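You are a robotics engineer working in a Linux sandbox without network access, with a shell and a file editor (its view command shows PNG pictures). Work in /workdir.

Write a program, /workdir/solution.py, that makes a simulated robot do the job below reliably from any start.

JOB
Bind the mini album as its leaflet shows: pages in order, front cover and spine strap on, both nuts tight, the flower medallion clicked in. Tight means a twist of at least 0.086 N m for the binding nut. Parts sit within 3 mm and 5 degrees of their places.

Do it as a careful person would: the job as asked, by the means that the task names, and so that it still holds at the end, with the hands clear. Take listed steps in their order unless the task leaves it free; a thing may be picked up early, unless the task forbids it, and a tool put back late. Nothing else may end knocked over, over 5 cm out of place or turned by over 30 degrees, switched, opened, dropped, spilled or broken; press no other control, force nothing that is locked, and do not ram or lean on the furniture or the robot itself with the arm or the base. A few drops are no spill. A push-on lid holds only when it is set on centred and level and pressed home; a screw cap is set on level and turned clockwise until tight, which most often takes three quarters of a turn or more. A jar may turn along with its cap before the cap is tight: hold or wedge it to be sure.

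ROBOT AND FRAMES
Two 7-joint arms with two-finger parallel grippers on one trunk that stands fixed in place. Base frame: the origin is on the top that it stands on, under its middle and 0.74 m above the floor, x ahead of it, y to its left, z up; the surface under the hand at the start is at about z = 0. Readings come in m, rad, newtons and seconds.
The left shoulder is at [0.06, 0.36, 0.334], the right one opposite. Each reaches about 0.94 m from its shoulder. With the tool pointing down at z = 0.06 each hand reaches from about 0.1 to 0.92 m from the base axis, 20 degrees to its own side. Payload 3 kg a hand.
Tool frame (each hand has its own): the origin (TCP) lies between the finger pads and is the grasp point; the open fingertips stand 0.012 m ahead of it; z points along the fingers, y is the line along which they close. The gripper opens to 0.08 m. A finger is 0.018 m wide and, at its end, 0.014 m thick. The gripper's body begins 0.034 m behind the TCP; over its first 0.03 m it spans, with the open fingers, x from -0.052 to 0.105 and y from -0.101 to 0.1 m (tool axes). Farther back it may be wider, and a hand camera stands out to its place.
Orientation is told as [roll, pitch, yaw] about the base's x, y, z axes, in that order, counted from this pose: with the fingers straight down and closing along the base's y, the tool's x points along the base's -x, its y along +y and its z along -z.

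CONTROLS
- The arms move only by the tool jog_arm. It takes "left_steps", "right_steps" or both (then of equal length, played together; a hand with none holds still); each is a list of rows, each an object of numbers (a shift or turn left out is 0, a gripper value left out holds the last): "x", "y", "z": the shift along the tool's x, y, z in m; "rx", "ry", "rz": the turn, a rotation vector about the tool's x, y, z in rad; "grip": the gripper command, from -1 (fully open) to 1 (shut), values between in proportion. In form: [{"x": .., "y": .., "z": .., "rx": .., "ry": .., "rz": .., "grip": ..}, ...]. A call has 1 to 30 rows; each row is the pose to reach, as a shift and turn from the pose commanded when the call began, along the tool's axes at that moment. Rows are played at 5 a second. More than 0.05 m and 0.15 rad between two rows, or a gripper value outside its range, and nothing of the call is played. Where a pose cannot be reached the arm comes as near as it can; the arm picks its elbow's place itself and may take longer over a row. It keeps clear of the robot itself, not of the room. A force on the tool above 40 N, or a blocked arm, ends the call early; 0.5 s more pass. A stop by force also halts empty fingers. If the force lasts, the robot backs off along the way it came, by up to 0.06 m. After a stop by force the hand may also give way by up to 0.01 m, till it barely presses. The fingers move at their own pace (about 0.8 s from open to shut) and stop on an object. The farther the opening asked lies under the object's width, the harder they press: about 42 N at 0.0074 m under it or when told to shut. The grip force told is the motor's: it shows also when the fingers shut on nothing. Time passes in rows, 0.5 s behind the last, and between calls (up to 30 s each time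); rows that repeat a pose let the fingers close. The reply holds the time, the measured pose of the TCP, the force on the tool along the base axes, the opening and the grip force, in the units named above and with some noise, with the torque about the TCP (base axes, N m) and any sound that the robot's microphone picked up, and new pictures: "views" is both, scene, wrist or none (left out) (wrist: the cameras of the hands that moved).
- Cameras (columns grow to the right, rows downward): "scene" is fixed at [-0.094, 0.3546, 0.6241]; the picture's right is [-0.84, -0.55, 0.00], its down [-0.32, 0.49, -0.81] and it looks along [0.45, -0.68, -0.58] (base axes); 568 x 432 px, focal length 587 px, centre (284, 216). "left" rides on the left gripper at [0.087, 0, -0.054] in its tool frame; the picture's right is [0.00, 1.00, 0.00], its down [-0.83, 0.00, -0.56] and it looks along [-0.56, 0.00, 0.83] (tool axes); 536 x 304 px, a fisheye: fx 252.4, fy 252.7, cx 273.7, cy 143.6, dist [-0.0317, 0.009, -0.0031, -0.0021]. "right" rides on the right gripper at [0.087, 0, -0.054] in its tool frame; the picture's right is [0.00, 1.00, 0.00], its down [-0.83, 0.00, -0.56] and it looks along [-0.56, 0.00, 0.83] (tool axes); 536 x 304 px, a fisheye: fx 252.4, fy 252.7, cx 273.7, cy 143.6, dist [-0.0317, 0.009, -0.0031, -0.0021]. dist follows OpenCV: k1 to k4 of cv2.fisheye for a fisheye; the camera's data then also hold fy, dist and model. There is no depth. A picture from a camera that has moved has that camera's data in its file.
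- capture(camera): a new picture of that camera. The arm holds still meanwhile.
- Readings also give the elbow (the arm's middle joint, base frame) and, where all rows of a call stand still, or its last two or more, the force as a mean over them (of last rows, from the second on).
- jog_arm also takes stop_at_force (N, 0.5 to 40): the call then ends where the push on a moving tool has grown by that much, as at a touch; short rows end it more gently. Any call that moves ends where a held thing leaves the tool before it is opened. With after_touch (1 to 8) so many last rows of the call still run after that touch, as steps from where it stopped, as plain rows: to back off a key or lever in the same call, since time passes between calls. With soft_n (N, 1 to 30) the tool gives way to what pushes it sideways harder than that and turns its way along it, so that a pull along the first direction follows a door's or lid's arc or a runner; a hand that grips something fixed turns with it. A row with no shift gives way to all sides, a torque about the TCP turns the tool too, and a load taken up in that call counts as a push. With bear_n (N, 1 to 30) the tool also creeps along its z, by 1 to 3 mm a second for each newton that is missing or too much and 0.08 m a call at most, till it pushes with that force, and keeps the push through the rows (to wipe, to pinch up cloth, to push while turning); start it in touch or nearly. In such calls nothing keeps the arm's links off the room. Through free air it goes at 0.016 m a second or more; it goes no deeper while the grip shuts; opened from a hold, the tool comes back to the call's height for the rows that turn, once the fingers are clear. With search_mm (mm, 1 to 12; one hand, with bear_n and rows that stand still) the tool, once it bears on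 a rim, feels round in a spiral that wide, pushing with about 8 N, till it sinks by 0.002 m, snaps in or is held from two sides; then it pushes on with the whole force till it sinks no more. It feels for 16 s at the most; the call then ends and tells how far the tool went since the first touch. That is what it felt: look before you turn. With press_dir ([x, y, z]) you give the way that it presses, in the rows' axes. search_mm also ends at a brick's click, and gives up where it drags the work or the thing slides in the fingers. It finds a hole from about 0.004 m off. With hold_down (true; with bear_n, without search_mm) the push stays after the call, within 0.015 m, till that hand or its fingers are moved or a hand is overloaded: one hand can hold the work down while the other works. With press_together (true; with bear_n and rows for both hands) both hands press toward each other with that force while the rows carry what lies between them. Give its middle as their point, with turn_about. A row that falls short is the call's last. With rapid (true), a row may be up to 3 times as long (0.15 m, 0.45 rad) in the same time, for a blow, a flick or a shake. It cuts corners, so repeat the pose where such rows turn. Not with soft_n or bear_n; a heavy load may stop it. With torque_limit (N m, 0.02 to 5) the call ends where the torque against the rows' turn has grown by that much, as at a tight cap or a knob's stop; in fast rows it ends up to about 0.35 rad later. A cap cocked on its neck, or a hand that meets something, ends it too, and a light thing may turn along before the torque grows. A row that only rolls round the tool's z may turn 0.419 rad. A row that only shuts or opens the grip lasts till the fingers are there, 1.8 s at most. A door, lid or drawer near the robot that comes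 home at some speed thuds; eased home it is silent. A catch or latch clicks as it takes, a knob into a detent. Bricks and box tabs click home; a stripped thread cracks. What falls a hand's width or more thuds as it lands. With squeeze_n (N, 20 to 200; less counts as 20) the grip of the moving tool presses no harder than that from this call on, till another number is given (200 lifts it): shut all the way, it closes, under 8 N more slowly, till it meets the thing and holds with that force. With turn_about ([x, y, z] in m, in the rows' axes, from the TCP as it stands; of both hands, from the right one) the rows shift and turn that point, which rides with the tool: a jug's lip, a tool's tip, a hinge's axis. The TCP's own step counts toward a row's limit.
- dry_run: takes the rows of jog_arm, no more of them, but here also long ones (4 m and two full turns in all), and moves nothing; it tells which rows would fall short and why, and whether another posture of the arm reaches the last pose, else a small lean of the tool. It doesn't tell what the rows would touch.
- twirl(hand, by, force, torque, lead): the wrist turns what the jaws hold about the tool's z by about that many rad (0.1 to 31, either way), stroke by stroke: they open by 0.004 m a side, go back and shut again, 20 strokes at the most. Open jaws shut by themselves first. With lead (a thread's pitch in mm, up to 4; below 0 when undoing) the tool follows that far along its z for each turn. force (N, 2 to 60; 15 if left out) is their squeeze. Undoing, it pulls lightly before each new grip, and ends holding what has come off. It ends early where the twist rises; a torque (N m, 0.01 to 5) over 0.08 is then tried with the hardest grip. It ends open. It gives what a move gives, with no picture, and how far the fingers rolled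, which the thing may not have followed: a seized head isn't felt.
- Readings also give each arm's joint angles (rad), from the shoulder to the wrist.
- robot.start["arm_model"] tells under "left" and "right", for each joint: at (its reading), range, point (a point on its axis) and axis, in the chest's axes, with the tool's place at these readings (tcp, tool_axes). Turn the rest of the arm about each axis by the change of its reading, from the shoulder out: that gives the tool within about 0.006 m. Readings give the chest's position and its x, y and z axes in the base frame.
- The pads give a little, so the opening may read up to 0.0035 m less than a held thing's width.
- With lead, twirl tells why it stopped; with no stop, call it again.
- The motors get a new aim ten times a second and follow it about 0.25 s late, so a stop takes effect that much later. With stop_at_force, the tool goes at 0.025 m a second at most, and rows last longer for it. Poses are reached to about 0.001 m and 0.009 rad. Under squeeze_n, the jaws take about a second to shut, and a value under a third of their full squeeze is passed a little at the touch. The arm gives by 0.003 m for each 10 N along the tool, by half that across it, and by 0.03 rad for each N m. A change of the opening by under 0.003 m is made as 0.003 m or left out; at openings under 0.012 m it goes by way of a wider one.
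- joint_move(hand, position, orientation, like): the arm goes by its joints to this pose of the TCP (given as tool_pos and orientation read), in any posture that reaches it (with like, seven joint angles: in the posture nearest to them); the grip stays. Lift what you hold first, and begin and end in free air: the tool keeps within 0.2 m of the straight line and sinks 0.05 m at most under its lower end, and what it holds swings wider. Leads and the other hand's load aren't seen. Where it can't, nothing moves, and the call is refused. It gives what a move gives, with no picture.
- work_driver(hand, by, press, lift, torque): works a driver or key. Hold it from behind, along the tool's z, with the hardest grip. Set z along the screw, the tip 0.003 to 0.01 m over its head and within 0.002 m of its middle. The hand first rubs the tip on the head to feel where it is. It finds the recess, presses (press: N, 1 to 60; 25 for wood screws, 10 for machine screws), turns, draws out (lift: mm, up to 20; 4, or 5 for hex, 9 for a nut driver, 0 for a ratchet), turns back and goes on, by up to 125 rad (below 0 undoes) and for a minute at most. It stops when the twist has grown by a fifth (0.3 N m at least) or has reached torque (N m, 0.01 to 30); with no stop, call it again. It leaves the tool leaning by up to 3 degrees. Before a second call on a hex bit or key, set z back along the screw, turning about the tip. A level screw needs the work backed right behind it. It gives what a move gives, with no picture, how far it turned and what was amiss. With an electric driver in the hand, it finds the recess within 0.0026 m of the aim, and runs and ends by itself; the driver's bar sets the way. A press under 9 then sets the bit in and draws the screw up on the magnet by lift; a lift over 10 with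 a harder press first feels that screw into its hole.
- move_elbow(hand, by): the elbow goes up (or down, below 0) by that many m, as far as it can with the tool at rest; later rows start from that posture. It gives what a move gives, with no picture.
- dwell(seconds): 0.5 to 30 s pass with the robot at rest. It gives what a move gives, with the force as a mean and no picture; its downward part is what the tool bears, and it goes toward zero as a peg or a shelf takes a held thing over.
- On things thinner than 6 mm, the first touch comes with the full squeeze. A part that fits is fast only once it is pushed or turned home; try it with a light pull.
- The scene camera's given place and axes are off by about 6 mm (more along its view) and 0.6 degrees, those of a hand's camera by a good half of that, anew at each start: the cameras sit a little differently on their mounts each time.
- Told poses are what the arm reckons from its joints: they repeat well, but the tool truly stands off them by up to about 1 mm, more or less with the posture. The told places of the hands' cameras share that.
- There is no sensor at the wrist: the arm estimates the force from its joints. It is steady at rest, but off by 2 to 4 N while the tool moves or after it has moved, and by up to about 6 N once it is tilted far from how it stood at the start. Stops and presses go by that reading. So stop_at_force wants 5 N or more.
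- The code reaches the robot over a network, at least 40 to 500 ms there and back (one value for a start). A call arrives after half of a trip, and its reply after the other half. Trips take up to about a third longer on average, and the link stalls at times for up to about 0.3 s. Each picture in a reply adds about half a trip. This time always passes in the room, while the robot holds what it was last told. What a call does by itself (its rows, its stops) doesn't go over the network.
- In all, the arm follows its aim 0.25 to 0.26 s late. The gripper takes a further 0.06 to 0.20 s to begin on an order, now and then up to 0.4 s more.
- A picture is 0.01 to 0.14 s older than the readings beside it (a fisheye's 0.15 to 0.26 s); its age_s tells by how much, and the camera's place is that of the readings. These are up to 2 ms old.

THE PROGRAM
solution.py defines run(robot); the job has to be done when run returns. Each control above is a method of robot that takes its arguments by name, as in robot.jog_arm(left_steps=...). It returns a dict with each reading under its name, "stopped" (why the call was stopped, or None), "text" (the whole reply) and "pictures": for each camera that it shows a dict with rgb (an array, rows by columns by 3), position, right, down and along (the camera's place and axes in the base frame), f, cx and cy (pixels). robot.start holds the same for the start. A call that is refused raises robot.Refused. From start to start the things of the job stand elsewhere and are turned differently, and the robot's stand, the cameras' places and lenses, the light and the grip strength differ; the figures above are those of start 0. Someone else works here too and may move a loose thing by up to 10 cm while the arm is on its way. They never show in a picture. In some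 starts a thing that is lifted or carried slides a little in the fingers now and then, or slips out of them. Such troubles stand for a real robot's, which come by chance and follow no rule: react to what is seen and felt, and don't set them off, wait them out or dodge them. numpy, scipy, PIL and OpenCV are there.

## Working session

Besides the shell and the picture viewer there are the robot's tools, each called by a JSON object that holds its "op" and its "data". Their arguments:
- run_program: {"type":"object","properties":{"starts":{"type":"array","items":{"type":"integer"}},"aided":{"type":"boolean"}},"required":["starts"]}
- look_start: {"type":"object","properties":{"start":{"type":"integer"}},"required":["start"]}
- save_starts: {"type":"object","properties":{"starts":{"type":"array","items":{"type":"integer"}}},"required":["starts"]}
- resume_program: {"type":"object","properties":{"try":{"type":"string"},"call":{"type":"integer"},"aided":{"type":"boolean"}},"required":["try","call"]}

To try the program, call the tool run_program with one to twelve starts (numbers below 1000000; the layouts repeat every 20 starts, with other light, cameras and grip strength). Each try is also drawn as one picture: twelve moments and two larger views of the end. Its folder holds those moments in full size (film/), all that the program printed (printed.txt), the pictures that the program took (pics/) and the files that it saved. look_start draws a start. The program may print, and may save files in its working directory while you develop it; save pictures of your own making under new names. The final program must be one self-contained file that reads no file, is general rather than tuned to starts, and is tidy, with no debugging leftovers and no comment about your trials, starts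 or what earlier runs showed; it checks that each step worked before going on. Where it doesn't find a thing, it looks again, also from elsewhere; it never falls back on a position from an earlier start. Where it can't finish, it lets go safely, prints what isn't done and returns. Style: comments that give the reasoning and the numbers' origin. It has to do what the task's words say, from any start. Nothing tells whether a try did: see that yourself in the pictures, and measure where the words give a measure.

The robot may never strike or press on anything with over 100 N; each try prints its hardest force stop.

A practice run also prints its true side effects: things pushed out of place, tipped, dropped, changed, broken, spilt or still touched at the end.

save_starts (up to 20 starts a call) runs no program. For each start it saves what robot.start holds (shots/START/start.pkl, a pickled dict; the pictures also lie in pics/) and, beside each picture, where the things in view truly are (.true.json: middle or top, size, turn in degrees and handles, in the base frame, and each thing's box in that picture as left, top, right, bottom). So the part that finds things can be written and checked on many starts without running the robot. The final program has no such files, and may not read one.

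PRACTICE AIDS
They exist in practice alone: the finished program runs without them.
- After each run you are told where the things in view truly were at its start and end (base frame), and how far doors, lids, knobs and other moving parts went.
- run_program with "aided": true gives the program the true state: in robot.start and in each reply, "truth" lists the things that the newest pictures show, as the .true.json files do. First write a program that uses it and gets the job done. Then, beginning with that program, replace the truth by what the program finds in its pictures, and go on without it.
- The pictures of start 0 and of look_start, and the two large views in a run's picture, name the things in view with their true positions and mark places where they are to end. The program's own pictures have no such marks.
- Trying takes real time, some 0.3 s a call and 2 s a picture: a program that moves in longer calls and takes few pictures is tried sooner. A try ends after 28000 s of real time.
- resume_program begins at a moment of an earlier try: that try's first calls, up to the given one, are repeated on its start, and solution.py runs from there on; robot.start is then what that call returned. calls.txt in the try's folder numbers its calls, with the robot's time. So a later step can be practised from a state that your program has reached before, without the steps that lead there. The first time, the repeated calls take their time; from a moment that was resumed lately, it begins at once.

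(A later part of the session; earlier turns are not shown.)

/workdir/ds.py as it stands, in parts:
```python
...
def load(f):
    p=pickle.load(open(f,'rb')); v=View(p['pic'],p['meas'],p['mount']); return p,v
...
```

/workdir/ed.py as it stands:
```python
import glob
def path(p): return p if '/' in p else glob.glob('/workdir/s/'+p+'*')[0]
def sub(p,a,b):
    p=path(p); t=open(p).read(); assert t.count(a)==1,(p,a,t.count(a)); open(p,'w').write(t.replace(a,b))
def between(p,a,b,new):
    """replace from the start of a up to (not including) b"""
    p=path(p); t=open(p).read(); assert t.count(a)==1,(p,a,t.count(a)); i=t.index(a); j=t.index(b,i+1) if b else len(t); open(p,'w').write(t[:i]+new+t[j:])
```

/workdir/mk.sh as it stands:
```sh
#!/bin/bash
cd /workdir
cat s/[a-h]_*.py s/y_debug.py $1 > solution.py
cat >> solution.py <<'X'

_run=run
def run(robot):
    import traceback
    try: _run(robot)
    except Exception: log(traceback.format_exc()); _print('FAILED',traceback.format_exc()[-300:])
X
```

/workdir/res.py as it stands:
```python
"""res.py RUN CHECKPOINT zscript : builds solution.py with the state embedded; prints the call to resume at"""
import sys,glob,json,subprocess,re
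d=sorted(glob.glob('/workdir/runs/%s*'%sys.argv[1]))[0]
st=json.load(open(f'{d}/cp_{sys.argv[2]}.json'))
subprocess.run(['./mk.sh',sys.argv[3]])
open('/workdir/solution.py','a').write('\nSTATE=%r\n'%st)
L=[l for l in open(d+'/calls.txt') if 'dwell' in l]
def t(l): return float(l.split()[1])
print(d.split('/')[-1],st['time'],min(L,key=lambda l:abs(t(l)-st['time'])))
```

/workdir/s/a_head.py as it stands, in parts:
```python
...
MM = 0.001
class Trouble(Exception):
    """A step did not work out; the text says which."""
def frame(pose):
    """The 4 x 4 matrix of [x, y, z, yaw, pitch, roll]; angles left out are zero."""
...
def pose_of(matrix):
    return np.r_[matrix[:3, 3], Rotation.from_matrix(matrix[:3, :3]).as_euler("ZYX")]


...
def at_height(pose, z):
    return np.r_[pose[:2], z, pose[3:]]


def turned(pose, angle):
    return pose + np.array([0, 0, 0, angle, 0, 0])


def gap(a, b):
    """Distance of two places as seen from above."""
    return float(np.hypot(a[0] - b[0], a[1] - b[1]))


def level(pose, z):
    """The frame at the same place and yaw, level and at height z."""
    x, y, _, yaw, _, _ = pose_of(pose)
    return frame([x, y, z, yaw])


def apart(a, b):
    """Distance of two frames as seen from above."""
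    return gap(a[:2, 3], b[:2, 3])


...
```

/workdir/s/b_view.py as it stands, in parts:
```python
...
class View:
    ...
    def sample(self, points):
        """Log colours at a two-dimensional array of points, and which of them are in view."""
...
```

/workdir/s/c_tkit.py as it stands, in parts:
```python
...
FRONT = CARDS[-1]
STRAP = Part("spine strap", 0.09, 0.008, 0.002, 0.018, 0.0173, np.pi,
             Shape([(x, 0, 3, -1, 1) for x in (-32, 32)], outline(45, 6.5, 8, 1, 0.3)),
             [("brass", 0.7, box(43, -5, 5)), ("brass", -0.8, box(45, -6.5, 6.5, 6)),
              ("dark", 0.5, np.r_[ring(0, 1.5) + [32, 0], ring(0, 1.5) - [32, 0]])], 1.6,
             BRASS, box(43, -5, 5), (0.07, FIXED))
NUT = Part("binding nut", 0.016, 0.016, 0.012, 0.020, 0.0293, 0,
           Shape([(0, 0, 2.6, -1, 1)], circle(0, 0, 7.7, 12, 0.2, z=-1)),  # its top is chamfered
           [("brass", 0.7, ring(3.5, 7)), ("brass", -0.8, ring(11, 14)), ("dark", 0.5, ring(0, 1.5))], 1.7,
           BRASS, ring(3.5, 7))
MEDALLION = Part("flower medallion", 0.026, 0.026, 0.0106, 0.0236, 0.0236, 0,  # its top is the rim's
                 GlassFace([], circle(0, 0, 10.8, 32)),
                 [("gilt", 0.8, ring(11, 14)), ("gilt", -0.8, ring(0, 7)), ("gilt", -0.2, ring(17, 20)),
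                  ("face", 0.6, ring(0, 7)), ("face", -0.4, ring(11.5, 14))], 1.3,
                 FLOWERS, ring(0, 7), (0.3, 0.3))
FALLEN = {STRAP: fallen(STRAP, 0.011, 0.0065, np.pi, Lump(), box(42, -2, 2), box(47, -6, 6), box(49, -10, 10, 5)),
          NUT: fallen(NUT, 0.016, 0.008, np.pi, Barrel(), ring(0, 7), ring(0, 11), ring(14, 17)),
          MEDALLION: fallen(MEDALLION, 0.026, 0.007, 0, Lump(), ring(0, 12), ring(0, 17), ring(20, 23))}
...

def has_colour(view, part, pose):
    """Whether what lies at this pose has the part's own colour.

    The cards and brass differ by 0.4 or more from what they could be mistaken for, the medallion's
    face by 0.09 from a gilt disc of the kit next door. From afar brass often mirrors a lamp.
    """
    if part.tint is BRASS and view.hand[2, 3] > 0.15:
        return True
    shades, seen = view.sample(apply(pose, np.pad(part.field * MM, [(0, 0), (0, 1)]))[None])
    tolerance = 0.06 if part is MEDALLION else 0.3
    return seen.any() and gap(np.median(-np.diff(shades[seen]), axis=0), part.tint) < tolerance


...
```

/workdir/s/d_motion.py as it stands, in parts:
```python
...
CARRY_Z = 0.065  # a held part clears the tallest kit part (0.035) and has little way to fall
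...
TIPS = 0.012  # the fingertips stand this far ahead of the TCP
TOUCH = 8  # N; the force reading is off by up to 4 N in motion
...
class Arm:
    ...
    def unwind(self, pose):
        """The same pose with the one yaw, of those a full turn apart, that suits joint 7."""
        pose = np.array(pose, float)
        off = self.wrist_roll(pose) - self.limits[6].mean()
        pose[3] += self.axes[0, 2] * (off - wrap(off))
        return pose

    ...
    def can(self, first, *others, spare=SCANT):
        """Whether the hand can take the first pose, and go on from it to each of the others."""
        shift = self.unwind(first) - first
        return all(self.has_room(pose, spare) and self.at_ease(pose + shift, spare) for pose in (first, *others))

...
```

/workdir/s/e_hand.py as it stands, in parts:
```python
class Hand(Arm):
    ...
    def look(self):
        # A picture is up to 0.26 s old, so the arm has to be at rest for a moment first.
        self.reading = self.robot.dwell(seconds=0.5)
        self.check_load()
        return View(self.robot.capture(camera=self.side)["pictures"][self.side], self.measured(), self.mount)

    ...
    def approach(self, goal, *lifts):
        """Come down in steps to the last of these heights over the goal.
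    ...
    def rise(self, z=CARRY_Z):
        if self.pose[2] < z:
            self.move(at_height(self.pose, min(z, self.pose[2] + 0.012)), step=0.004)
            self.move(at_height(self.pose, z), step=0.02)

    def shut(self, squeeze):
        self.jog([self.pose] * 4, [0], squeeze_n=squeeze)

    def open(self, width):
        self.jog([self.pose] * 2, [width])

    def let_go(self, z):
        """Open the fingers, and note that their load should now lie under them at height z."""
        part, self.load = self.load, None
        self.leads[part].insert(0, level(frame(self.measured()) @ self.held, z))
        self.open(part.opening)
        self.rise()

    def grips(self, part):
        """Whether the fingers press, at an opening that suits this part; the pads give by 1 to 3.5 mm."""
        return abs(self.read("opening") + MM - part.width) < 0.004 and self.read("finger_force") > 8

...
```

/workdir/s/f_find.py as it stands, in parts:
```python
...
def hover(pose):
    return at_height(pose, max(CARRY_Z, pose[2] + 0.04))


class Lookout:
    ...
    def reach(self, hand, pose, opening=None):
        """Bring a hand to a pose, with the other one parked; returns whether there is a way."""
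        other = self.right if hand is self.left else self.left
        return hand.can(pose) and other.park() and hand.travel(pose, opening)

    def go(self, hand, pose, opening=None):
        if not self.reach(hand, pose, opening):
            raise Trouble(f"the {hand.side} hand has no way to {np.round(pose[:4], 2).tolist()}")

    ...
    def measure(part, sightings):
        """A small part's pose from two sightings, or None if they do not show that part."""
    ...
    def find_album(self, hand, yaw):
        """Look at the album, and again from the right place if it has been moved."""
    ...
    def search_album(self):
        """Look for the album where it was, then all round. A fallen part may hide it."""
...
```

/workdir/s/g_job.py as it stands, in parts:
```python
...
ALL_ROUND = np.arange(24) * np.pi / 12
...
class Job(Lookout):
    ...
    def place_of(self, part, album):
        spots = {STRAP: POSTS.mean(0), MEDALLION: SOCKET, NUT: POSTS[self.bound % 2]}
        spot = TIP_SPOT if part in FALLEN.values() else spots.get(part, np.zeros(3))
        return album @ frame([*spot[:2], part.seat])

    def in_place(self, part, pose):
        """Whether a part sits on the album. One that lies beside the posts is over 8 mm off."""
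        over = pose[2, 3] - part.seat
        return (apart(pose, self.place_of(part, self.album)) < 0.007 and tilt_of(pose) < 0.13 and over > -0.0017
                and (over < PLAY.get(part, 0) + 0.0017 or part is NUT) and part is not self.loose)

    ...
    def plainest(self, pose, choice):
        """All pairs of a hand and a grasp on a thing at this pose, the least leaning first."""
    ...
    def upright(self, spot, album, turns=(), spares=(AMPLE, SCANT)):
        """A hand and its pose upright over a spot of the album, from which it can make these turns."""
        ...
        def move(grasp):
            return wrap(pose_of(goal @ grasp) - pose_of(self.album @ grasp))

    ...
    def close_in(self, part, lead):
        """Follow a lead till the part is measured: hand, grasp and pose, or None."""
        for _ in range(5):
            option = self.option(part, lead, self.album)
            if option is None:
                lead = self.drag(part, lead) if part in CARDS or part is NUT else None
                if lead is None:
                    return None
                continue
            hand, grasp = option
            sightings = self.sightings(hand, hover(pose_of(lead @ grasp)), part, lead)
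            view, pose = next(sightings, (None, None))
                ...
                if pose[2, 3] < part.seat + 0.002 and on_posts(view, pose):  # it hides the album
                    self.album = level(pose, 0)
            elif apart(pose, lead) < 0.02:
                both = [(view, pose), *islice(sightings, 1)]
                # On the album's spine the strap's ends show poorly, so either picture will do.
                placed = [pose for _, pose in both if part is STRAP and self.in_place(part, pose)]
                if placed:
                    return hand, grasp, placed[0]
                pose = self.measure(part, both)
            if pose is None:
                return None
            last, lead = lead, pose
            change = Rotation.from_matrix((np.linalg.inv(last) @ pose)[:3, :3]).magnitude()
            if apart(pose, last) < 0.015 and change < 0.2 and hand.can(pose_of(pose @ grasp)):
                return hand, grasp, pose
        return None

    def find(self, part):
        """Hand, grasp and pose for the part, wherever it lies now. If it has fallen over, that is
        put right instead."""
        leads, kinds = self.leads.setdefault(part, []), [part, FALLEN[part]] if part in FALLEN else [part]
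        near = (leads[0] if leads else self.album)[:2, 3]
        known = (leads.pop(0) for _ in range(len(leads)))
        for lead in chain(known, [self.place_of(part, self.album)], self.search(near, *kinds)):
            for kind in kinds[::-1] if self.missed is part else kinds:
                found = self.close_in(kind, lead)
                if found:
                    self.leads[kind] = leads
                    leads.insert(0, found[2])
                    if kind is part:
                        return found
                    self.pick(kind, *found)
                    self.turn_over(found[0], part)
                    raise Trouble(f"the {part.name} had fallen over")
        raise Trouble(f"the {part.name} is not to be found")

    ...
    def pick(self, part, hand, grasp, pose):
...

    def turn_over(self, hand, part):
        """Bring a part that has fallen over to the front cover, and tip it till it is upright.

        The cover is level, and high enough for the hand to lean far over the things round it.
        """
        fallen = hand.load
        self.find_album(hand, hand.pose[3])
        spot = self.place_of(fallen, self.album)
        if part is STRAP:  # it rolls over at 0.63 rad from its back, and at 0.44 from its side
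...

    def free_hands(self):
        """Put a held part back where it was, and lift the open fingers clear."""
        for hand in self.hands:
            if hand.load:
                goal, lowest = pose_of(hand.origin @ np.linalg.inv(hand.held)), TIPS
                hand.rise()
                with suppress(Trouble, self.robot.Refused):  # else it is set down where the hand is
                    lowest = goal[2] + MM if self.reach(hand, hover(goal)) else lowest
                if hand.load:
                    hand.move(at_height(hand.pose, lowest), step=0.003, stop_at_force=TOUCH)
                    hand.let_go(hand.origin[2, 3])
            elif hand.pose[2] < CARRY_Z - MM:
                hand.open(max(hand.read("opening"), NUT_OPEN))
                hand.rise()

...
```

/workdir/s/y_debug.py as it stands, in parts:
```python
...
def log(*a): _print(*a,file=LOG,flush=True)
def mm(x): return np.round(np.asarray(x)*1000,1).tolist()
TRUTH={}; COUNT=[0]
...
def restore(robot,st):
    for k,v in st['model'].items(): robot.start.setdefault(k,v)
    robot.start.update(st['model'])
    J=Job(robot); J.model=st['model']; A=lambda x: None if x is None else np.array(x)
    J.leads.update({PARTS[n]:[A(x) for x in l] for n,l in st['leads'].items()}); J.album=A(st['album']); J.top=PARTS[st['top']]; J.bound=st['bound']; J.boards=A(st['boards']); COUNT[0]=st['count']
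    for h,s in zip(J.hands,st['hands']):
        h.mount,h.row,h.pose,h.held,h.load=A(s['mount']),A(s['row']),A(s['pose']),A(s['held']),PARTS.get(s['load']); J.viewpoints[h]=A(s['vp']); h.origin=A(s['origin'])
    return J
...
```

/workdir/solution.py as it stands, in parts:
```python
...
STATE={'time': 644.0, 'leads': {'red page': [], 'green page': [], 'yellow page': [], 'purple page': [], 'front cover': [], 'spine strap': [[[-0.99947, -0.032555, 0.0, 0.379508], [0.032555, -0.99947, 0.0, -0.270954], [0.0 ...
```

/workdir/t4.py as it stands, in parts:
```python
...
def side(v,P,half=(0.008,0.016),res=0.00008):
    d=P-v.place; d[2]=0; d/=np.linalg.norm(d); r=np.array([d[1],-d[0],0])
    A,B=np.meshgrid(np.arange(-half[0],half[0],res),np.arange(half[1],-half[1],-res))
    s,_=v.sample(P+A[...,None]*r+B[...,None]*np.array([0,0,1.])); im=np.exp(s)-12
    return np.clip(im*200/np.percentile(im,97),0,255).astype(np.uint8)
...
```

View /tmp/o.png

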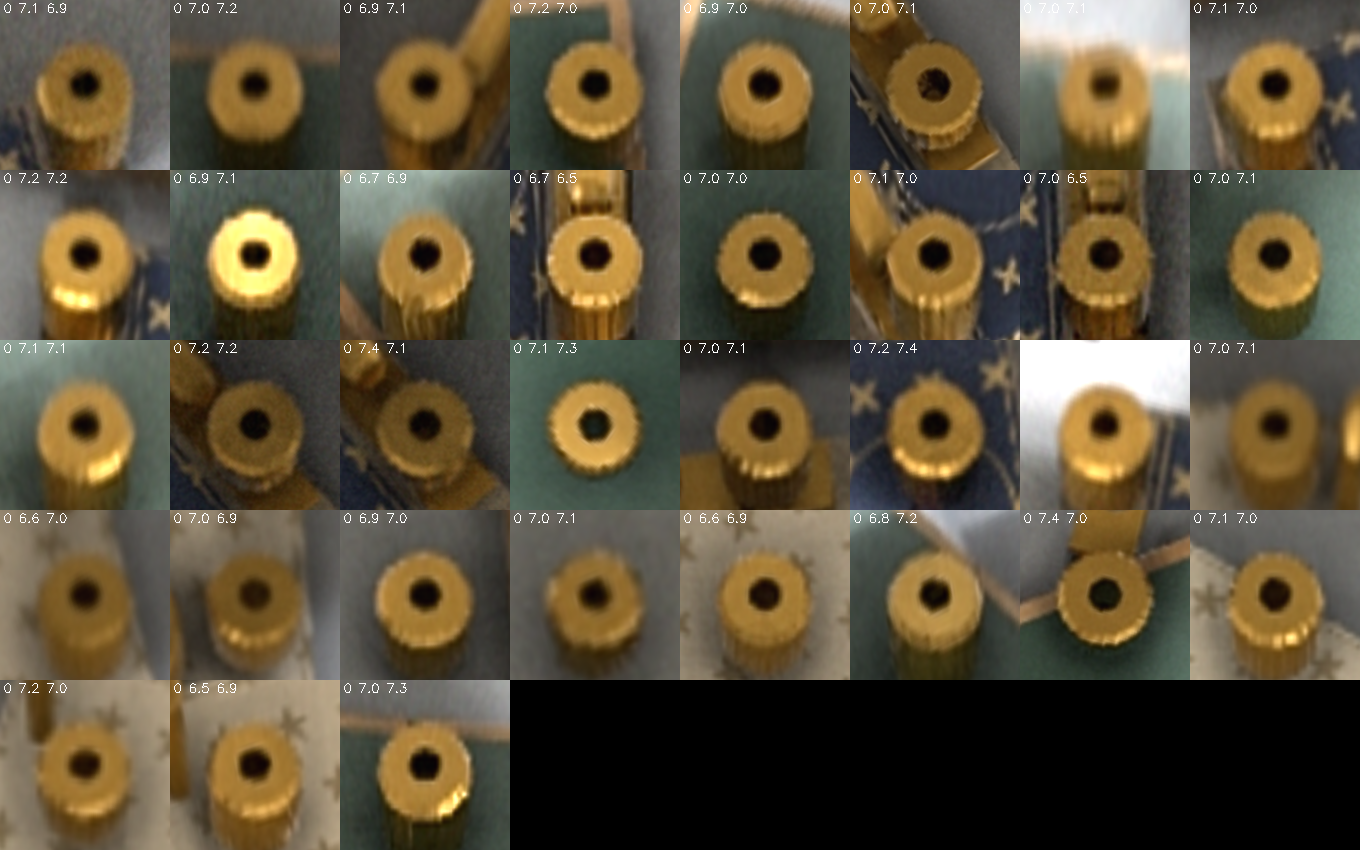

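```bash
cd /workdir && cat > /tmp/e1.py <<'E'
from ed import *
sub('c_tkit','def has_colour(view','''def collar_up(views, pose):
    """Whether a nut stands on its head. Seen against the ground, the far edge of its top is 7 mm
    from the bore, that of its collar 6.3 mm."""
    def radius(view):
        away = pose[:2, 3] - view.place[:2]
        angles = np.arctan2(away[1], away[0]) + np.linspace(-0.6, 0.6, 9)
        rays = np.c_[np.cos(angles), np.sin(angles), 0 * angles][:, None] * np.arange(4.5, 9.6, 0.1)[:, None]
        yellow = np.exp(view.sample(pose[:3, 3] + rays * MM)[0]).mean(0) @ [1, 0, -1]
        yellow -= yellow[-5:].mean()
        return 4.5 + 0.1 * np.clip(yellow / yellow[3:10].mean(), 0, 1).sum()
    return np.mean([radius(view) for view in views]) < 6.7


def has_colour(view''')
sub('g_job','''                pose = self.measure(part, both)
''','''                pose = self.measure(part, both)
                if (part is NUT and pose is not None and not self.in_place(NUT, pose)
                        and collar_up([view for view, _ in both], pose)):
                    return None
''')
sub('g_job','''            if apart(pose, last) < 0.015 and change < 0.2 and hand.can(pose_of(pose @ grasp)):
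''','''            if (apart(pose, last) < 0.015 and (change < 0.2 or part is FALLEN[NUT] and step > 1)
                    and hand.can(pose_of(pose @ grasp))):
''')
sub('g_job','''        for _ in range(5):
            option = self.option(part, lead, self.album)''','''        for step in range(6):
            option = self.option(part, lead, self.album)''')
sub('g_job','''                    self.pick(kind, *found)
                    self.turn_over(found[0], part)
''','''                    self.pick(kind, *found)
                    self.find_album(found[0], found[0].pose[3])
                    (self.roll_over if part is STRAP else self.tip_over)(found[0], part)
''')
between('g_job','    def turn_over(self','    def free_hands','''    def roll_over(self, hand, part):
        """Let the fallen strap roll on to the front cover. It goes over at 0.63 rad from its back
        and at 0.44 rad from its side."""
        spot = pose_of(self.place_of(hand.load, self.album))
        for turn, roll in product(sorted(ALL_ROUND, key=lambda turn: abs(np.sin(turn))), (0.75, -0.75)):
            over = hand.unwind(turned(at_height(spot, CARRY_Z + MM), turn))
            if hand.can(np.r_[over[:5], roll]) and self.reach(hand, over):
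                hand.move(np.r_[over[:5], roll], stop_at_force=2 * TOUCH)
                hand.let_go(hand.load.seat)
                hand.move(over)
                return
        raise Trouble("the hand cannot lean over the album")

    def tip_over(self, hand, part):
        """Set a fallen nut or medallion on the front cover, and tip it by quarter turns till it is upright.

        The cover is level, and high enough for the hand to lean far over the things round it.
        Both parts only go over at about 1.3 rad, and each stroke makes 1.45.
        """
        spot = level(self.place_of(hand.load, self.album), FRONT.seat)
        # The middle of the part lies 2 mm up the fingers, and 3 mm toward the side that goes down.
        fingers = frame([-0.003, 0, TIPS - 0.002])
        stances = [frame([0, 0, hand.load.thickness]) @ np.linalg.inv(hand.held),
                   frame([0, 0, 0.007, 0, -0.4]) @ fingers, frame([0, 0, 0.018, 0, 1.05]) @ fingers]
        choice = self.plainest(spot, [frame([0, 0, 0, yaw]) for yaw in ALL_ROUND])
        for tipper, turn in sorted(choice, key=lambda option: option[0] is not hand):
            down, back, forward = (pose_of(spot @ turn @ stance) for stance in stances)
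            if hand.can(down, hover(down)) and tipper.can(back, forward, hover(back)):
                break
        else:
            raise Trouble("no hand can lean over the album")
        self.go(hand, hover(down))
        down = hand.approach(down, 0.015, 0.006)
        hand.move(at_height(down, down[2] - 0.003), step=0.002, stop_at_force=TOUCH)
        hand.let_go(hand.load.seat)
        for _ in range(5):
            self.go(tipper, np.r_[hover(back)[:4], 0, 0], part.opening)
            view = tipper.look()
            if any(apart(pose, spot) < 0.02 and not (part is NUT and collar_up([view], pose))
                   for _, pose in locate(view, part, spot[:2, 3], (0.05, 0.05), FRONT.seat + part.thickness)) and not FORCE():
                return
            tipper.move(tipper.unwind(hover(back)))
            tipper.move(tipper.approach(back, 0.015, 0.006), step=0.002, stop_at_force=TOUCH)
            tipper.shut(20)
            gripped = tipper.grips(part)
            if gripped:
                tipper.move(at_height(tipper.pose, forward[2]), tipper.unwind(forward), stop_at_force=2 * TOUCH)
            tipper.open(part.width + 0.008)
            tipper.rise()
            if not gripped:
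                return

''')
E
PYTHONPATH=. python /tmp/e1.py; cat > s/z_9.py <<'E'
N=[0]
def FORCE():
    N[0]-=1; return N[0]>=0
def state(name,at):
    t=min(TRUTH[name],key=lambda t:gap(t['centre'],at)); log('STATE',name,mm(t['centre']),t['yaw'],t['tilt']); return t
_locate=locate
def locate(view,part,middle,half,z,*a):
    r=_locate(view,part,middle,half,z,*a)
    if half[0]==.05: state(part.name,middle); log('  seen',len(r),part is NUT and r and collar_up([view],r[0][1]))
    return r
def run(robot):
    for k,v in STATE['model'].items(): robot.start.setdefault(k,v)
    J=restore(robot,STATE)
    def flip(part,n):
        hand,grasp,pose=J.find(part); F=FALLEN[part]; J.leads[F]=J.leads[part]
        J.pick(part,hand,grasp,pose); hand.held=hand.held@frame([0,0,-.004 if part is not STRAP else 0]); hand.load=F; N[0]=n
        J.find_album(hand,hand.pose[3]); (J.roll_over if part is STRAP else J.tip_over)(hand,part)
    def back(part,home):
        for _ in range(6):
            try:
                J.free_hands(); J.search_album()
                hand,grasp,pose=J.find(part); J.pick(part,hand,grasp,pose); hand.origin=home; J.free_hands(); return
            except Trouble as e: log('PRINT',e)
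    for part in (NUT,MEDALLION):
        home=J.leads[part][0]
        for k in range(2):
            try: flip(part,1)
            except Trouble as e: log('PRINT',e)
        back(part,home)
    for k in range(3):
        try:
            hand,grasp,pose=J.find(STRAP); J.pick(STRAP,hand,grasp,pose); J.find_album(hand,hand.pose[3])
            spot=pose_of(J.place_of(FALLEN[STRAP],J.album)); J.go(hand,np.r_[spot[:2],.09,hand.pose[3],0,0])
            r=next(r for r in (1.3,-1.3,1.1,-1.1,.9,-.9) if hand.can(np.r_[spot[:2],.115,hand.pose[3],0,r]))
            hand.move(np.r_[spot[:2],.115,hand.pose[3],0,0],np.r_[spot[:2],.115,hand.pose[3],0,r]); hand.let_go(.017); hand.move(np.r_[spot[:2],.09,hand.pose[3],0,0])
        except Trouble as e: log('PRINT',e)
        for j in range(6):
            try:
                J.free_hands(); J.search_album(); state('spine strap',(0,0))
                hand,grasp,pose=J.find(STRAP); J.pick(STRAP,hand,grasp,pose); log('PICKED'); J.free_hands(); break
            except Trouble as e: log('PRINT',e)
E
python res.py 047_start109 front s/z_9.py
```

```text
047_start109 568.9 371 568.9 s dwell
```

{"op": "resume_program", "data": {"try": "047_start109", "call": 371, "aided": true}}

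```text
start 109: the program ran to its end; ended at 1702 s after 932 calls; force stops 0; side effects: album strap is still touched; picture: runs/053_start109/film.png
truly, at the start (base frame, m): album back cover middle [0.231, -0.104, 0.012], turned -17.0 degrees; album page middle [0.379, -0.292, 0.017], turned -92.0 degrees; album page middle [0.388, 0.06, 0.017], turned -92.0 degrees; album page middle [0.381, -0.204, 0.017], turned -92.0 degrees; album page middle [0.386, -0.028, 0.017], turned -92.0 degrees; album front cover middle [0.384, -0.116, 0.018], turned -92.0 degrees; spine strap middle [0.202, 0.106, 0.021], turned -116.0 degrees; binding nut middle [0.25, -0.224, 0.014], turned -42.0 degrees; binding nut middle [0.245, -0.305, 0.014], turned 10.0 degrees; flower medallion middle [0.18, 0.061, 0.02], turned -116.0 degrees; album leaflet middle [0.578, -0.149, 0.133], turned -88.0 degrees; brush glue middle [0.395, 0.22, 0.068], turned -90.0 degrees; navy card back middle [0.402, 0.29, 0.019], turned -90.0 degrees; inked core middle [0.33, 0.22, 0.02], turned -90.0 degrees; charm leaflet middle [0.584, 0.46, 0.133], turned -90.0 degrees; right layer board middle [0.325, 0.255, 0.022], turned -90.0 degrees
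truly, at the end (base frame, m): album back cover middle [0.234, -0.102, 0.012], turned -16.0 degrees; album page middle [0.234, -0.102, 0.004], turned -16.0 degrees; album page middle [0.234, -0.102, 0.007], turned -16.0 degrees; album page middle [0.234, -0.102, 0.009], turned -16.0 degrees; album page middle [0.234, -0.102, 0.011], turned -16.0 degrees; album front cover middle [0.233, -0.102, 0.014], turned -16.0 degrees; spine strap middle [0.249, -0.107, 0.077], turned -116.0 degrees; binding nut middle [0.25, -0.224, 0.014], turned -42.0 degrees; binding nut middle [0.243, -0.102, 0.021], turned -76.0 degrees; flower medallion middle [0.25, -0.115, 0.029], turned -162.0 degrees; page board middle [0.384, -0.116, 0.008], turned -92.0 degrees; nut board middle [0.258, -0.266, 0.004], turned -96.0 degrees; trim board middle [0.19, 0.083, 0.008], turned -116.0 degrees; album leaflet middle [0.578, -0.149, 0.133], turned -88.0 degrees; glass cabochon middle [0.25, 0.22, 0.018], turned -90.0 degrees; inked core middle [0.33, 0.22, 0.02], turned -90.0 degrees
FAILED Traceback (most recent call last):
  File "solution.py", line 1869, in run
    try: _run(robot)
         ~~~~^^^^^^^
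  File "solution.py", line 1857, in run
    r=next(r for r in (1.3,-1.3,1.1,-1.1,.9,-.9) if hand.can(np.r_[spot[:2],.115,hand.pose[3],0,r]))
StopIteration
```

```bash
cd /workdir; grep -vE "^  v|^triang|^see_load|^see_album|^sight|ELBOW|SWING" runs/053_start109/log.txt | cut -c1-170 | head -150
```

```text
close_in binding nut ('left', [-1832.6, -250.0], [245.1, -304.8, 19.8, 0.0, 0.0, -0.0], ('T', [245.0, -305.0, 14.0], 1745, 0, [8.0, 20.0]))
shut [244.9, -304.7, 26.0, -1838.0, -250.0, 0.0] 0.0151 17.2 [1.0, 0.2, 0.8]
  JOG False row 6 (left hand): the force on the tool changed by as much [244.4, -109.1, 30.1, -1069.3, -251.0, 1.0] [244.2, -109.6, 33.2, -1065.0, -248.0, 2.0] [0.5, -1.0
STATE binding nut [245.0, -110.0, 21.0] 55.0 0
  seen 1 False
shut [241.6, -102.8, 30.2, -1072.0, -395.0, -2.0] 0.0153 17.5 [-0.5, -0.3, 1.1]
STATE binding nut [247.0, -108.0, 24.0] 32.0 90
  seen 0 []
shut [241.8, -102.2, 30.1, -1075.0, -409.0, 0.0] 0.015 16.2 [-0.8, -1.0, 0.0]
STATE binding nut [245.0, -110.0, 21.0] 12.0 180
  seen 1 True
shut [242.1, -103.1, 30.6, -1072.0, -407.0, 7.0] 0.0148 18.1 [0.4, -0.5, 1.2]
STATE binding nut [240.0, -110.0, 23.0] 28.0 90
  seen 0 []
shut [241.2, -103.1, 30.4, -1068.0, -403.0, 3.0] 0.0151 16.7 [1.1, -0.6, 0.4]
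STATE binding nut [246.0, -111.0, 21.0] 22.0 0
  seen 1 False
close_in binding nut ('left', [1047.2, 0.0], [245.8, -110.4, 27.4, -1064.5, -0.0, 0.0], ('T', [246.0, -111.0, 21.0], 1955, 0, [16.0, 27.0]))
shut [245.4, -110.6, 31.9, -19.0, 2.0, 2.0] 0.0153 17.2 [0.8, 0.1, 0.3]
  JOG False row 5 (left hand): the force on the tool changed by as much [245.7, -106.5, 28.5, -1064.5, 6.0, 2.0] [246.1, -106.6, 31.6, -1063.0, 0.0, 2.0] [0.5, 0.0, 1.3] 
STATE binding nut [247.0, -108.0, 21.0] -38.0 0
  seen 1 False
shut [243.4, -100.8, 30.7, -1064.0, -396.0, 0.0] 0.0151 18.3 [1.4, 0.2, 0.6]
STATE binding nut [250.0, -105.0, 23.0] -150.0 90
  seen 0 []
shut [243.2, -101.2, 30.5, -1061.0, -398.0, -2.0] 0.015 16.4 [0.4, 0.5, 2.3]
STATE binding nut [247.0, -109.0, 21.0] 134.0 180
  seen 0 []
shut [242.7, -101.1, 30.2, -1063.0, -402.0, 4.0] 0.015 15.7 [0.5, 0.2, 1.7]
STATE binding nut [246.0, -106.0, 24.0] -151.0 90
  seen 0 []
shut [243.0, -101.2, 30.3, -1061.0, -398.0, 0.0] 0.0151 18.2 [1.1, -0.4, 0.8]
STATE binding nut [250.0, -113.0, 21.0] -76.0 0
  seen 1 False
close_in binding nut ('left', [1047.2, 0.0], [249.4, -112.9, 27.0, -1063.0, -0.0, 0.0], ('T', [250.0, -113.0, 21.0], 244, 0, [16.0, 27.0]))
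shut [249.6, -112.8, 31.8, -16.0, -2.0, 4.0] 0.0151 18.2 [1.0, -0.1, -0.2]
  JOG False row 14 (left hand): the force on the tool changed by as muc [249.1, -112.4, 12.0, -15.2, -4.0, -0.0] [249.5, -112.6, 31.2, -16.0, -2.0, 4.0] [1.7, -0.1, 0.8] 
close_in flower medallion ('left', [0.0, 0.0], [179.4, 61.6, 23.7, 0.3, 0.0, -0.0], ('T', [180.0, 61.0, 20.0], -454, 0, [13.0, 27.0]))
shut [179.9, 61.3, 29.3, 0.0, 5.0, -5.0] 0.0251 15.5 [1.1, -0.7, 0.8]
  JOG False row 2 (left hand): the force on the tool changed by as much [247.3, -107.1, 37.7, -1061.3, 5.0, -7.0] [246.9, -108.0, 42.7, -1063.0, 5.0, -10.0] [1.3, -0.4, 2
PRINT the hand met something on its way down
PRINT the fallen flower medallion has slipped out of the fingers
close_in flower medallion False
close_in fallen flower medallion False
close_in flower medallion False
close_in fallen flower medallion ('left', [-1309.0, 0.0], [232.8, -75.1, 25.2, 1295.5, 0.0, 0.0], ('T', [236.0, -77.0, 22.0], -628, 180, [16.0, 29.0]))
shut [232.7, -75.8, 32.3, -11.0, 2.0, 0.0] 0.0247 16.3 [0.5, 0.4, 0.8]
  JOG False row 2 (left hand): the force on the tool changed by as much [246.3, -107.7, 35.1, -1071.5, 4.0, -4.0] [246.2, -107.7, 43.8, -1068.0, 2.0, 7.0] [0.6, -0.6, 2.1
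PRINT the hand met something on its way down
close_in flower medallion False
close_in fallen flower medallion ('left', [0.0, 0.0], [235.7, -75.6, 19.4, -18.0, 0.0, 0.0], ('T', [235.0, -76.0, 22.0], -611, 180, [16.0, 29.0]))
  JOG False row 2 (left hand): the force on the tool changed by as much [235.3, -75.6, 36.9, -20.0, 2.0, 7.0] [236.3, -76.0, 38.9, -24.0, 3.0, -2.0] [0.8, 0.4, 0.2] []
PRINT the fingers have no room round the fallen flower medallion
close_in flower medallion False
close_in fallen flower medallion ('left', [-1047.2, 0.0], [233.9, -74.8, 22.3, -18.0, 0.0, 0.0], ('T', [235.0, -76.0, 22.0], -611, 180, [16.0, 29.0]))
shut [234.0, -75.0, 29.1, -1063.0, -7.0, 3.0] 0.0251 15.8 [-0.4, 0.0, 2.7]
  JOG False row 2 (left hand): the force on the tool changed by as much [246.8, -108.2, 35.1, -1064.5, -7.0, 2.0] [247.2, -107.7, 40.4, -1072.0, -7.0, 4.0] [0.1, 0.9, 2.3
PRINT the hand met something on its way down
close_in flower medallion False
close_in fallen flower medallion ('left', [1047.2, 0.0], [231.5, -74.7, 24.5, -1063.0, 0.0, 0.0], ('T', [234.0, -76.0, 22.0], -611, 180, [16.0, 29.0]))
shut [231.7, -74.9, 31.5, -17.0, 4.0, -3.0] 0.025 18.1 [1.1, 0.3, -0.5]
  JOG False row 2 (left hand): the force on the tool changed by as much [246.6, -107.9, 35.6, -1072.6, 6.0, -6.0] [246.9, -108.9, 43.3, -1070.0, -2.0, 0.0] [0.7, -0.1, 2.
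PRINT the hand met something on its way down
  JOG False row 15 (left hand): the force on the tool changed by as muc [231.7, -74.7, 32.5, -17.0, 4.0, -3.0] [231.0, -74.1, 34.5, -21.0, 7.0, -2.0] [0.4, 0.7, 0.5] []
close_in flower medallion False
close_in fallen flower medallion ('left', [0.0, 0.0], [234.1, -74.3, 20.6, -21.0, 0.0, 0.0], ('T', [234.0, -74.0, 22.0], -506, 180, [16.0, 29.0]))
shut [233.4, -74.5, 27.6, -19.0, -1.0, 2.0] 0.0251 15.6 [0.7, 0.1, 0.3]
  JOG False row 5 (left hand): the force on the tool changed by as much [245.5, -104.6, 23.3, -1065.3, 4.0, 1.0] [245.9, -105.8, 37.1, -1068.0, -7.0, 0.0] [1.1, 0.7, 4.6]
STATE flower medallion [246.0, -107.0, 34.0] -178.0 180
  seen 0 False
shut [242.9, -100.3, 30.2, -1068.0, -403.0, 2.0] 0.0251 16.3 [-0.5, 0.3, 0.6]
STATE flower medallion [251.0, -114.0, 29.0] -162.0 112
  seen 0 False
shut [242.2, -100.1, 30.8, -1070.0, -400.0, 0.0] 0.0151 16.4 [0.0, 0.6, 1.3]
PRINT the flower medallion had fallen over
close_in flower medallion False
close_in fallen flower medallion False
close_in flower medallion False
close_in fallen flower medallion False
close_in flower medallion False
close_in fallen flower medallion False
close_in flower medallion False
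close_in fallen flower medallion False
close_in flower medallion False
close_in fallen flower medallion False
close_in flower medallion False
close_in fallen flower medallion False
close_in flower medallion False
close_in fallen flower medallion False
close_in flower medallion False
close_in fallen flower medallion False
PRINT the flower medallion is not to be found
close_in spine strap ('left', [0.0, -250.0], [201.4, 106.1, 17.7, 2684.4, -0.0, -0.0], ('T', [202.0, 106.0, 21.0], -454, 0, [16.0, 25.0]))
shut [201.6, 105.9, 33.7, 2684.0, -241.0, -2.0] 0.007 19.9 [0.8, -0.1, 0.7]
Traceback (most recent call last):
  File "solution.py", line 1869, in run
    try: _run(robot)
         ~~~~^^^^^^^
  File "solution.py", line 1857, in run
    r=next(r for r in (1.3,-1.3,1.1,-1.1,.9,-.9) if hand.can(np.r_[spot[:2],.115,hand.pose[3],0,r]))
StopIteration
```

```bash
cd /workdir && ls && wc -l s/* && cat mk.sh && cat s/a_head.py s/b_view.py
```

```text
F.sh
__pycache__
crop.py
dev.py
ds.py
dsum.py
e1.py
e2.py
ed.py
lay.py
log.txt
mk.sh
mock.py
mockall.sh
mount.pkl
mounts.pkl
pics
res.py
runs
s
s_old1
s_old2
s_old3
s_old4
s_old5
s_old6
s_old7
shots
show.py
sm.sh
solution.py
src
start0
t1.py
t10.py
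t11.py
t12.py
t13.py
t14.py
t15.py
t16.py
t17.py
t18.py
t19.py
t2.py
t20.py
t21.py
t22.py
t23.py
t24.py
t25.py
t26.py
t27.py
t28.py
t29.py
t3.py
t30.py
t31.py
t32.py
t33.py
t34.py
t4.py
t40.py
t41.py
t42.py
t43.py
t5.py
t50.py
t51.py
t52.py
t53.py
t54.py
t55.py
t6.py
t7.py
t8.py
t9.py
tools.py
v
    73 s/a_head.py
    49 s/b_view.py
   198 s/c_shapes.py
   234 s/c_tkit.py
   261 s/d_motion.py
   113 s/e_hand.py
   207 s/f_find.py
   572 s/g_job.py
    21 s/h_run.py
    95 s/y_debug.py
    24 s/y_drop.txt
     0 s/z_0.py
    12 s/z_1.py
     8 s/z_2.py
    15 s/z_3.py
    48 s/z_4.py
    27 s/z_5.py
    19 s/z_6.py
    53 s/z_7.py
    38 s/z_8.py
    41 s/z_9.py
  2108 total
#!/bin/bash
cd /workdir
cat s/[a-h]_*.py s/y_debug.py $1 > solution.py
cat >> solution.py <<'X'

_run=run
def run(robot):
    import traceback
    try: _run(robot)
    except Exception: log(traceback.format_exc()); _print('FAILED',traceback.format_exc()[-300:])
X
"""Bind the mini album: pages in the leaflet's order, front cover, strap, two nuts, medallion.

Lengths are metres, angles radians, all in the base frame unless said otherwise. A hand's pose is
[x, y, z, yaw, pitch, roll]; at yaw 0 the hand camera rides behind the fingers and looks along +x.
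A positive pitch lifts the camera side. A part's pose is a 4 x 4 matrix.
"""
from contextlib import suppress
from dataclasses import dataclass
from itertools import chain, groupby, islice, product

import cv2
import numpy as np
from scipy.spatial.transform import Rotation

MM = 0.001


class Trouble(Exception):
    """A step did not work out; the text says which."""


def frame(pose):
    """The 4 x 4 matrix of [x, y, z, yaw, pitch, roll]; angles left out are zero."""
    pose = np.r_[pose, np.zeros(6 - len(pose))]
    matrix = np.eye(4)
    matrix[:3, :3] = Rotation.from_euler("ZYX", pose[3:]).as_matrix()
    matrix[:3, 3] = pose[:3]
    return matrix


def pose_of(matrix):
    return np.r_[matrix[:3, 3], Rotation.from_matrix(matrix[:3, :3]).as_euler("ZYX")]


def apply(matrix, points):
    return np.asarray(points) @ matrix[:3, :3].T + matrix[:3, 3]


def wrap(angle):
    return (angle + np.pi) % (2 * np.pi) - np.pi


def at_height(pose, z):
    return np.r_[pose[:2], z, pose[3:]]


def turned(pose, angle):
    return pose + np.array([0, 0, 0, angle, 0, 0])


def gap(a, b):
    """Distance of two places as seen from above."""
    return float(np.hypot(a[0] - b[0], a[1] - b[1]))


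def level(pose, z):
    """The frame at the same place and yaw, level and at height z."""
    x, y, _, yaw, _, _ = pose_of(pose)
    return frame([x, y, z, yaw])


def apart(a, b):
    """Distance of two frames as seen from above."""
    return gap(a[:2, 3], b[:2, 3])


def turn_between(a, b):
    return pose_of(np.linalg.inv(a) @ b)[3]


def tilt_of(pose):
    return np.arccos(min(1, pose[2, 2]))


# ------------------------------------------------------------------------------------ pictures

CAMERA = np.array([-0.087, 0, 0.054])  # its place on the hand, from the robot's data sheet


class View:
    """A picture of a hand camera (fisheye), with the geometry to measure in it."""

    def __init__(self, picture, hand_pose, mount):
        # The camera's place follows from the hand's reading, so that seeing and moving share
        # their errors.
        self.hand = frame(hand_pose)
        self.told = Rotation.from_matrix(np.array([picture["right"], picture["down"], picture["along"]]).T)
        self.focal = np.array([picture["f"], picture["fy"]])
        self.centre = np.array([picture["cx"], picture["cy"]])
        self.distortion = np.r_[picture["dist"][::-1], 1]
        self.remount(mount)
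        # On a logarithmic scale a shadow only adds a constant; the 12 keeps the grain of dark
        # pixels small. The grey top fills most of any picture and gives the colour cast.
        shades = np.log(picture["rgb"].astype(np.float32) + 12)
        tints = (shades - shades.mean(2, keepdims=True))[(picture["rgb"].min(2) > 40)
                                                         & (picture["rgb"].max(2) < 240)][::7]
        cast = np.zeros(3, np.float32)
        for radius in (0.25, 0.15, 0.1, 0.06, 0.06):
            near = np.linalg.norm(tints - cast, axis=1) < radius
            cast = np.median(tints[near], axis=0) if near.any() else cast
        self.shades = shades - cast

    def remount(self, mount):
        """Correct the camera's nominal pose by a shift on the hand and a turn about its own axes."""
        self.place = apply(self.hand, CAMERA + mount[:3])
        self.axes = (self.told * Rotation.from_rotvec(mount[3:])).as_matrix()

    def project(self, points):
        local = (points - self.place) @ self.axes
        sideways = np.hypot(local[..., 0], local[..., 1]) + 1e-12
        angle = np.arctan2(sideways, local[..., 2])
        scale = angle * np.polyval(self.distortion, np.minimum(angle, 1.3) ** 2) / sideways
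        return local[..., :2] * scale[..., None] * self.focal + self.centre

    def sample(self, points):
        """Log colours at a two-dimensional array of points, and which of them are in view."""
        pixels = self.project(points).astype(np.float32)
        height, width = self.shades.shape[:2]
        seen = (pixels > 1).all(-1) & (pixels[..., 0] < width - 2) & (pixels[..., 1] < height - 2)
        seen &= np.linalg.norm((pixels - self.centre) / self.focal, axis=-1) < 0.98  # image circle
        return cv2.remap(self.shades, pixels, None, cv2.INTER_CUBIC, borderMode=cv2.BORDER_REPLICATE), seen
```

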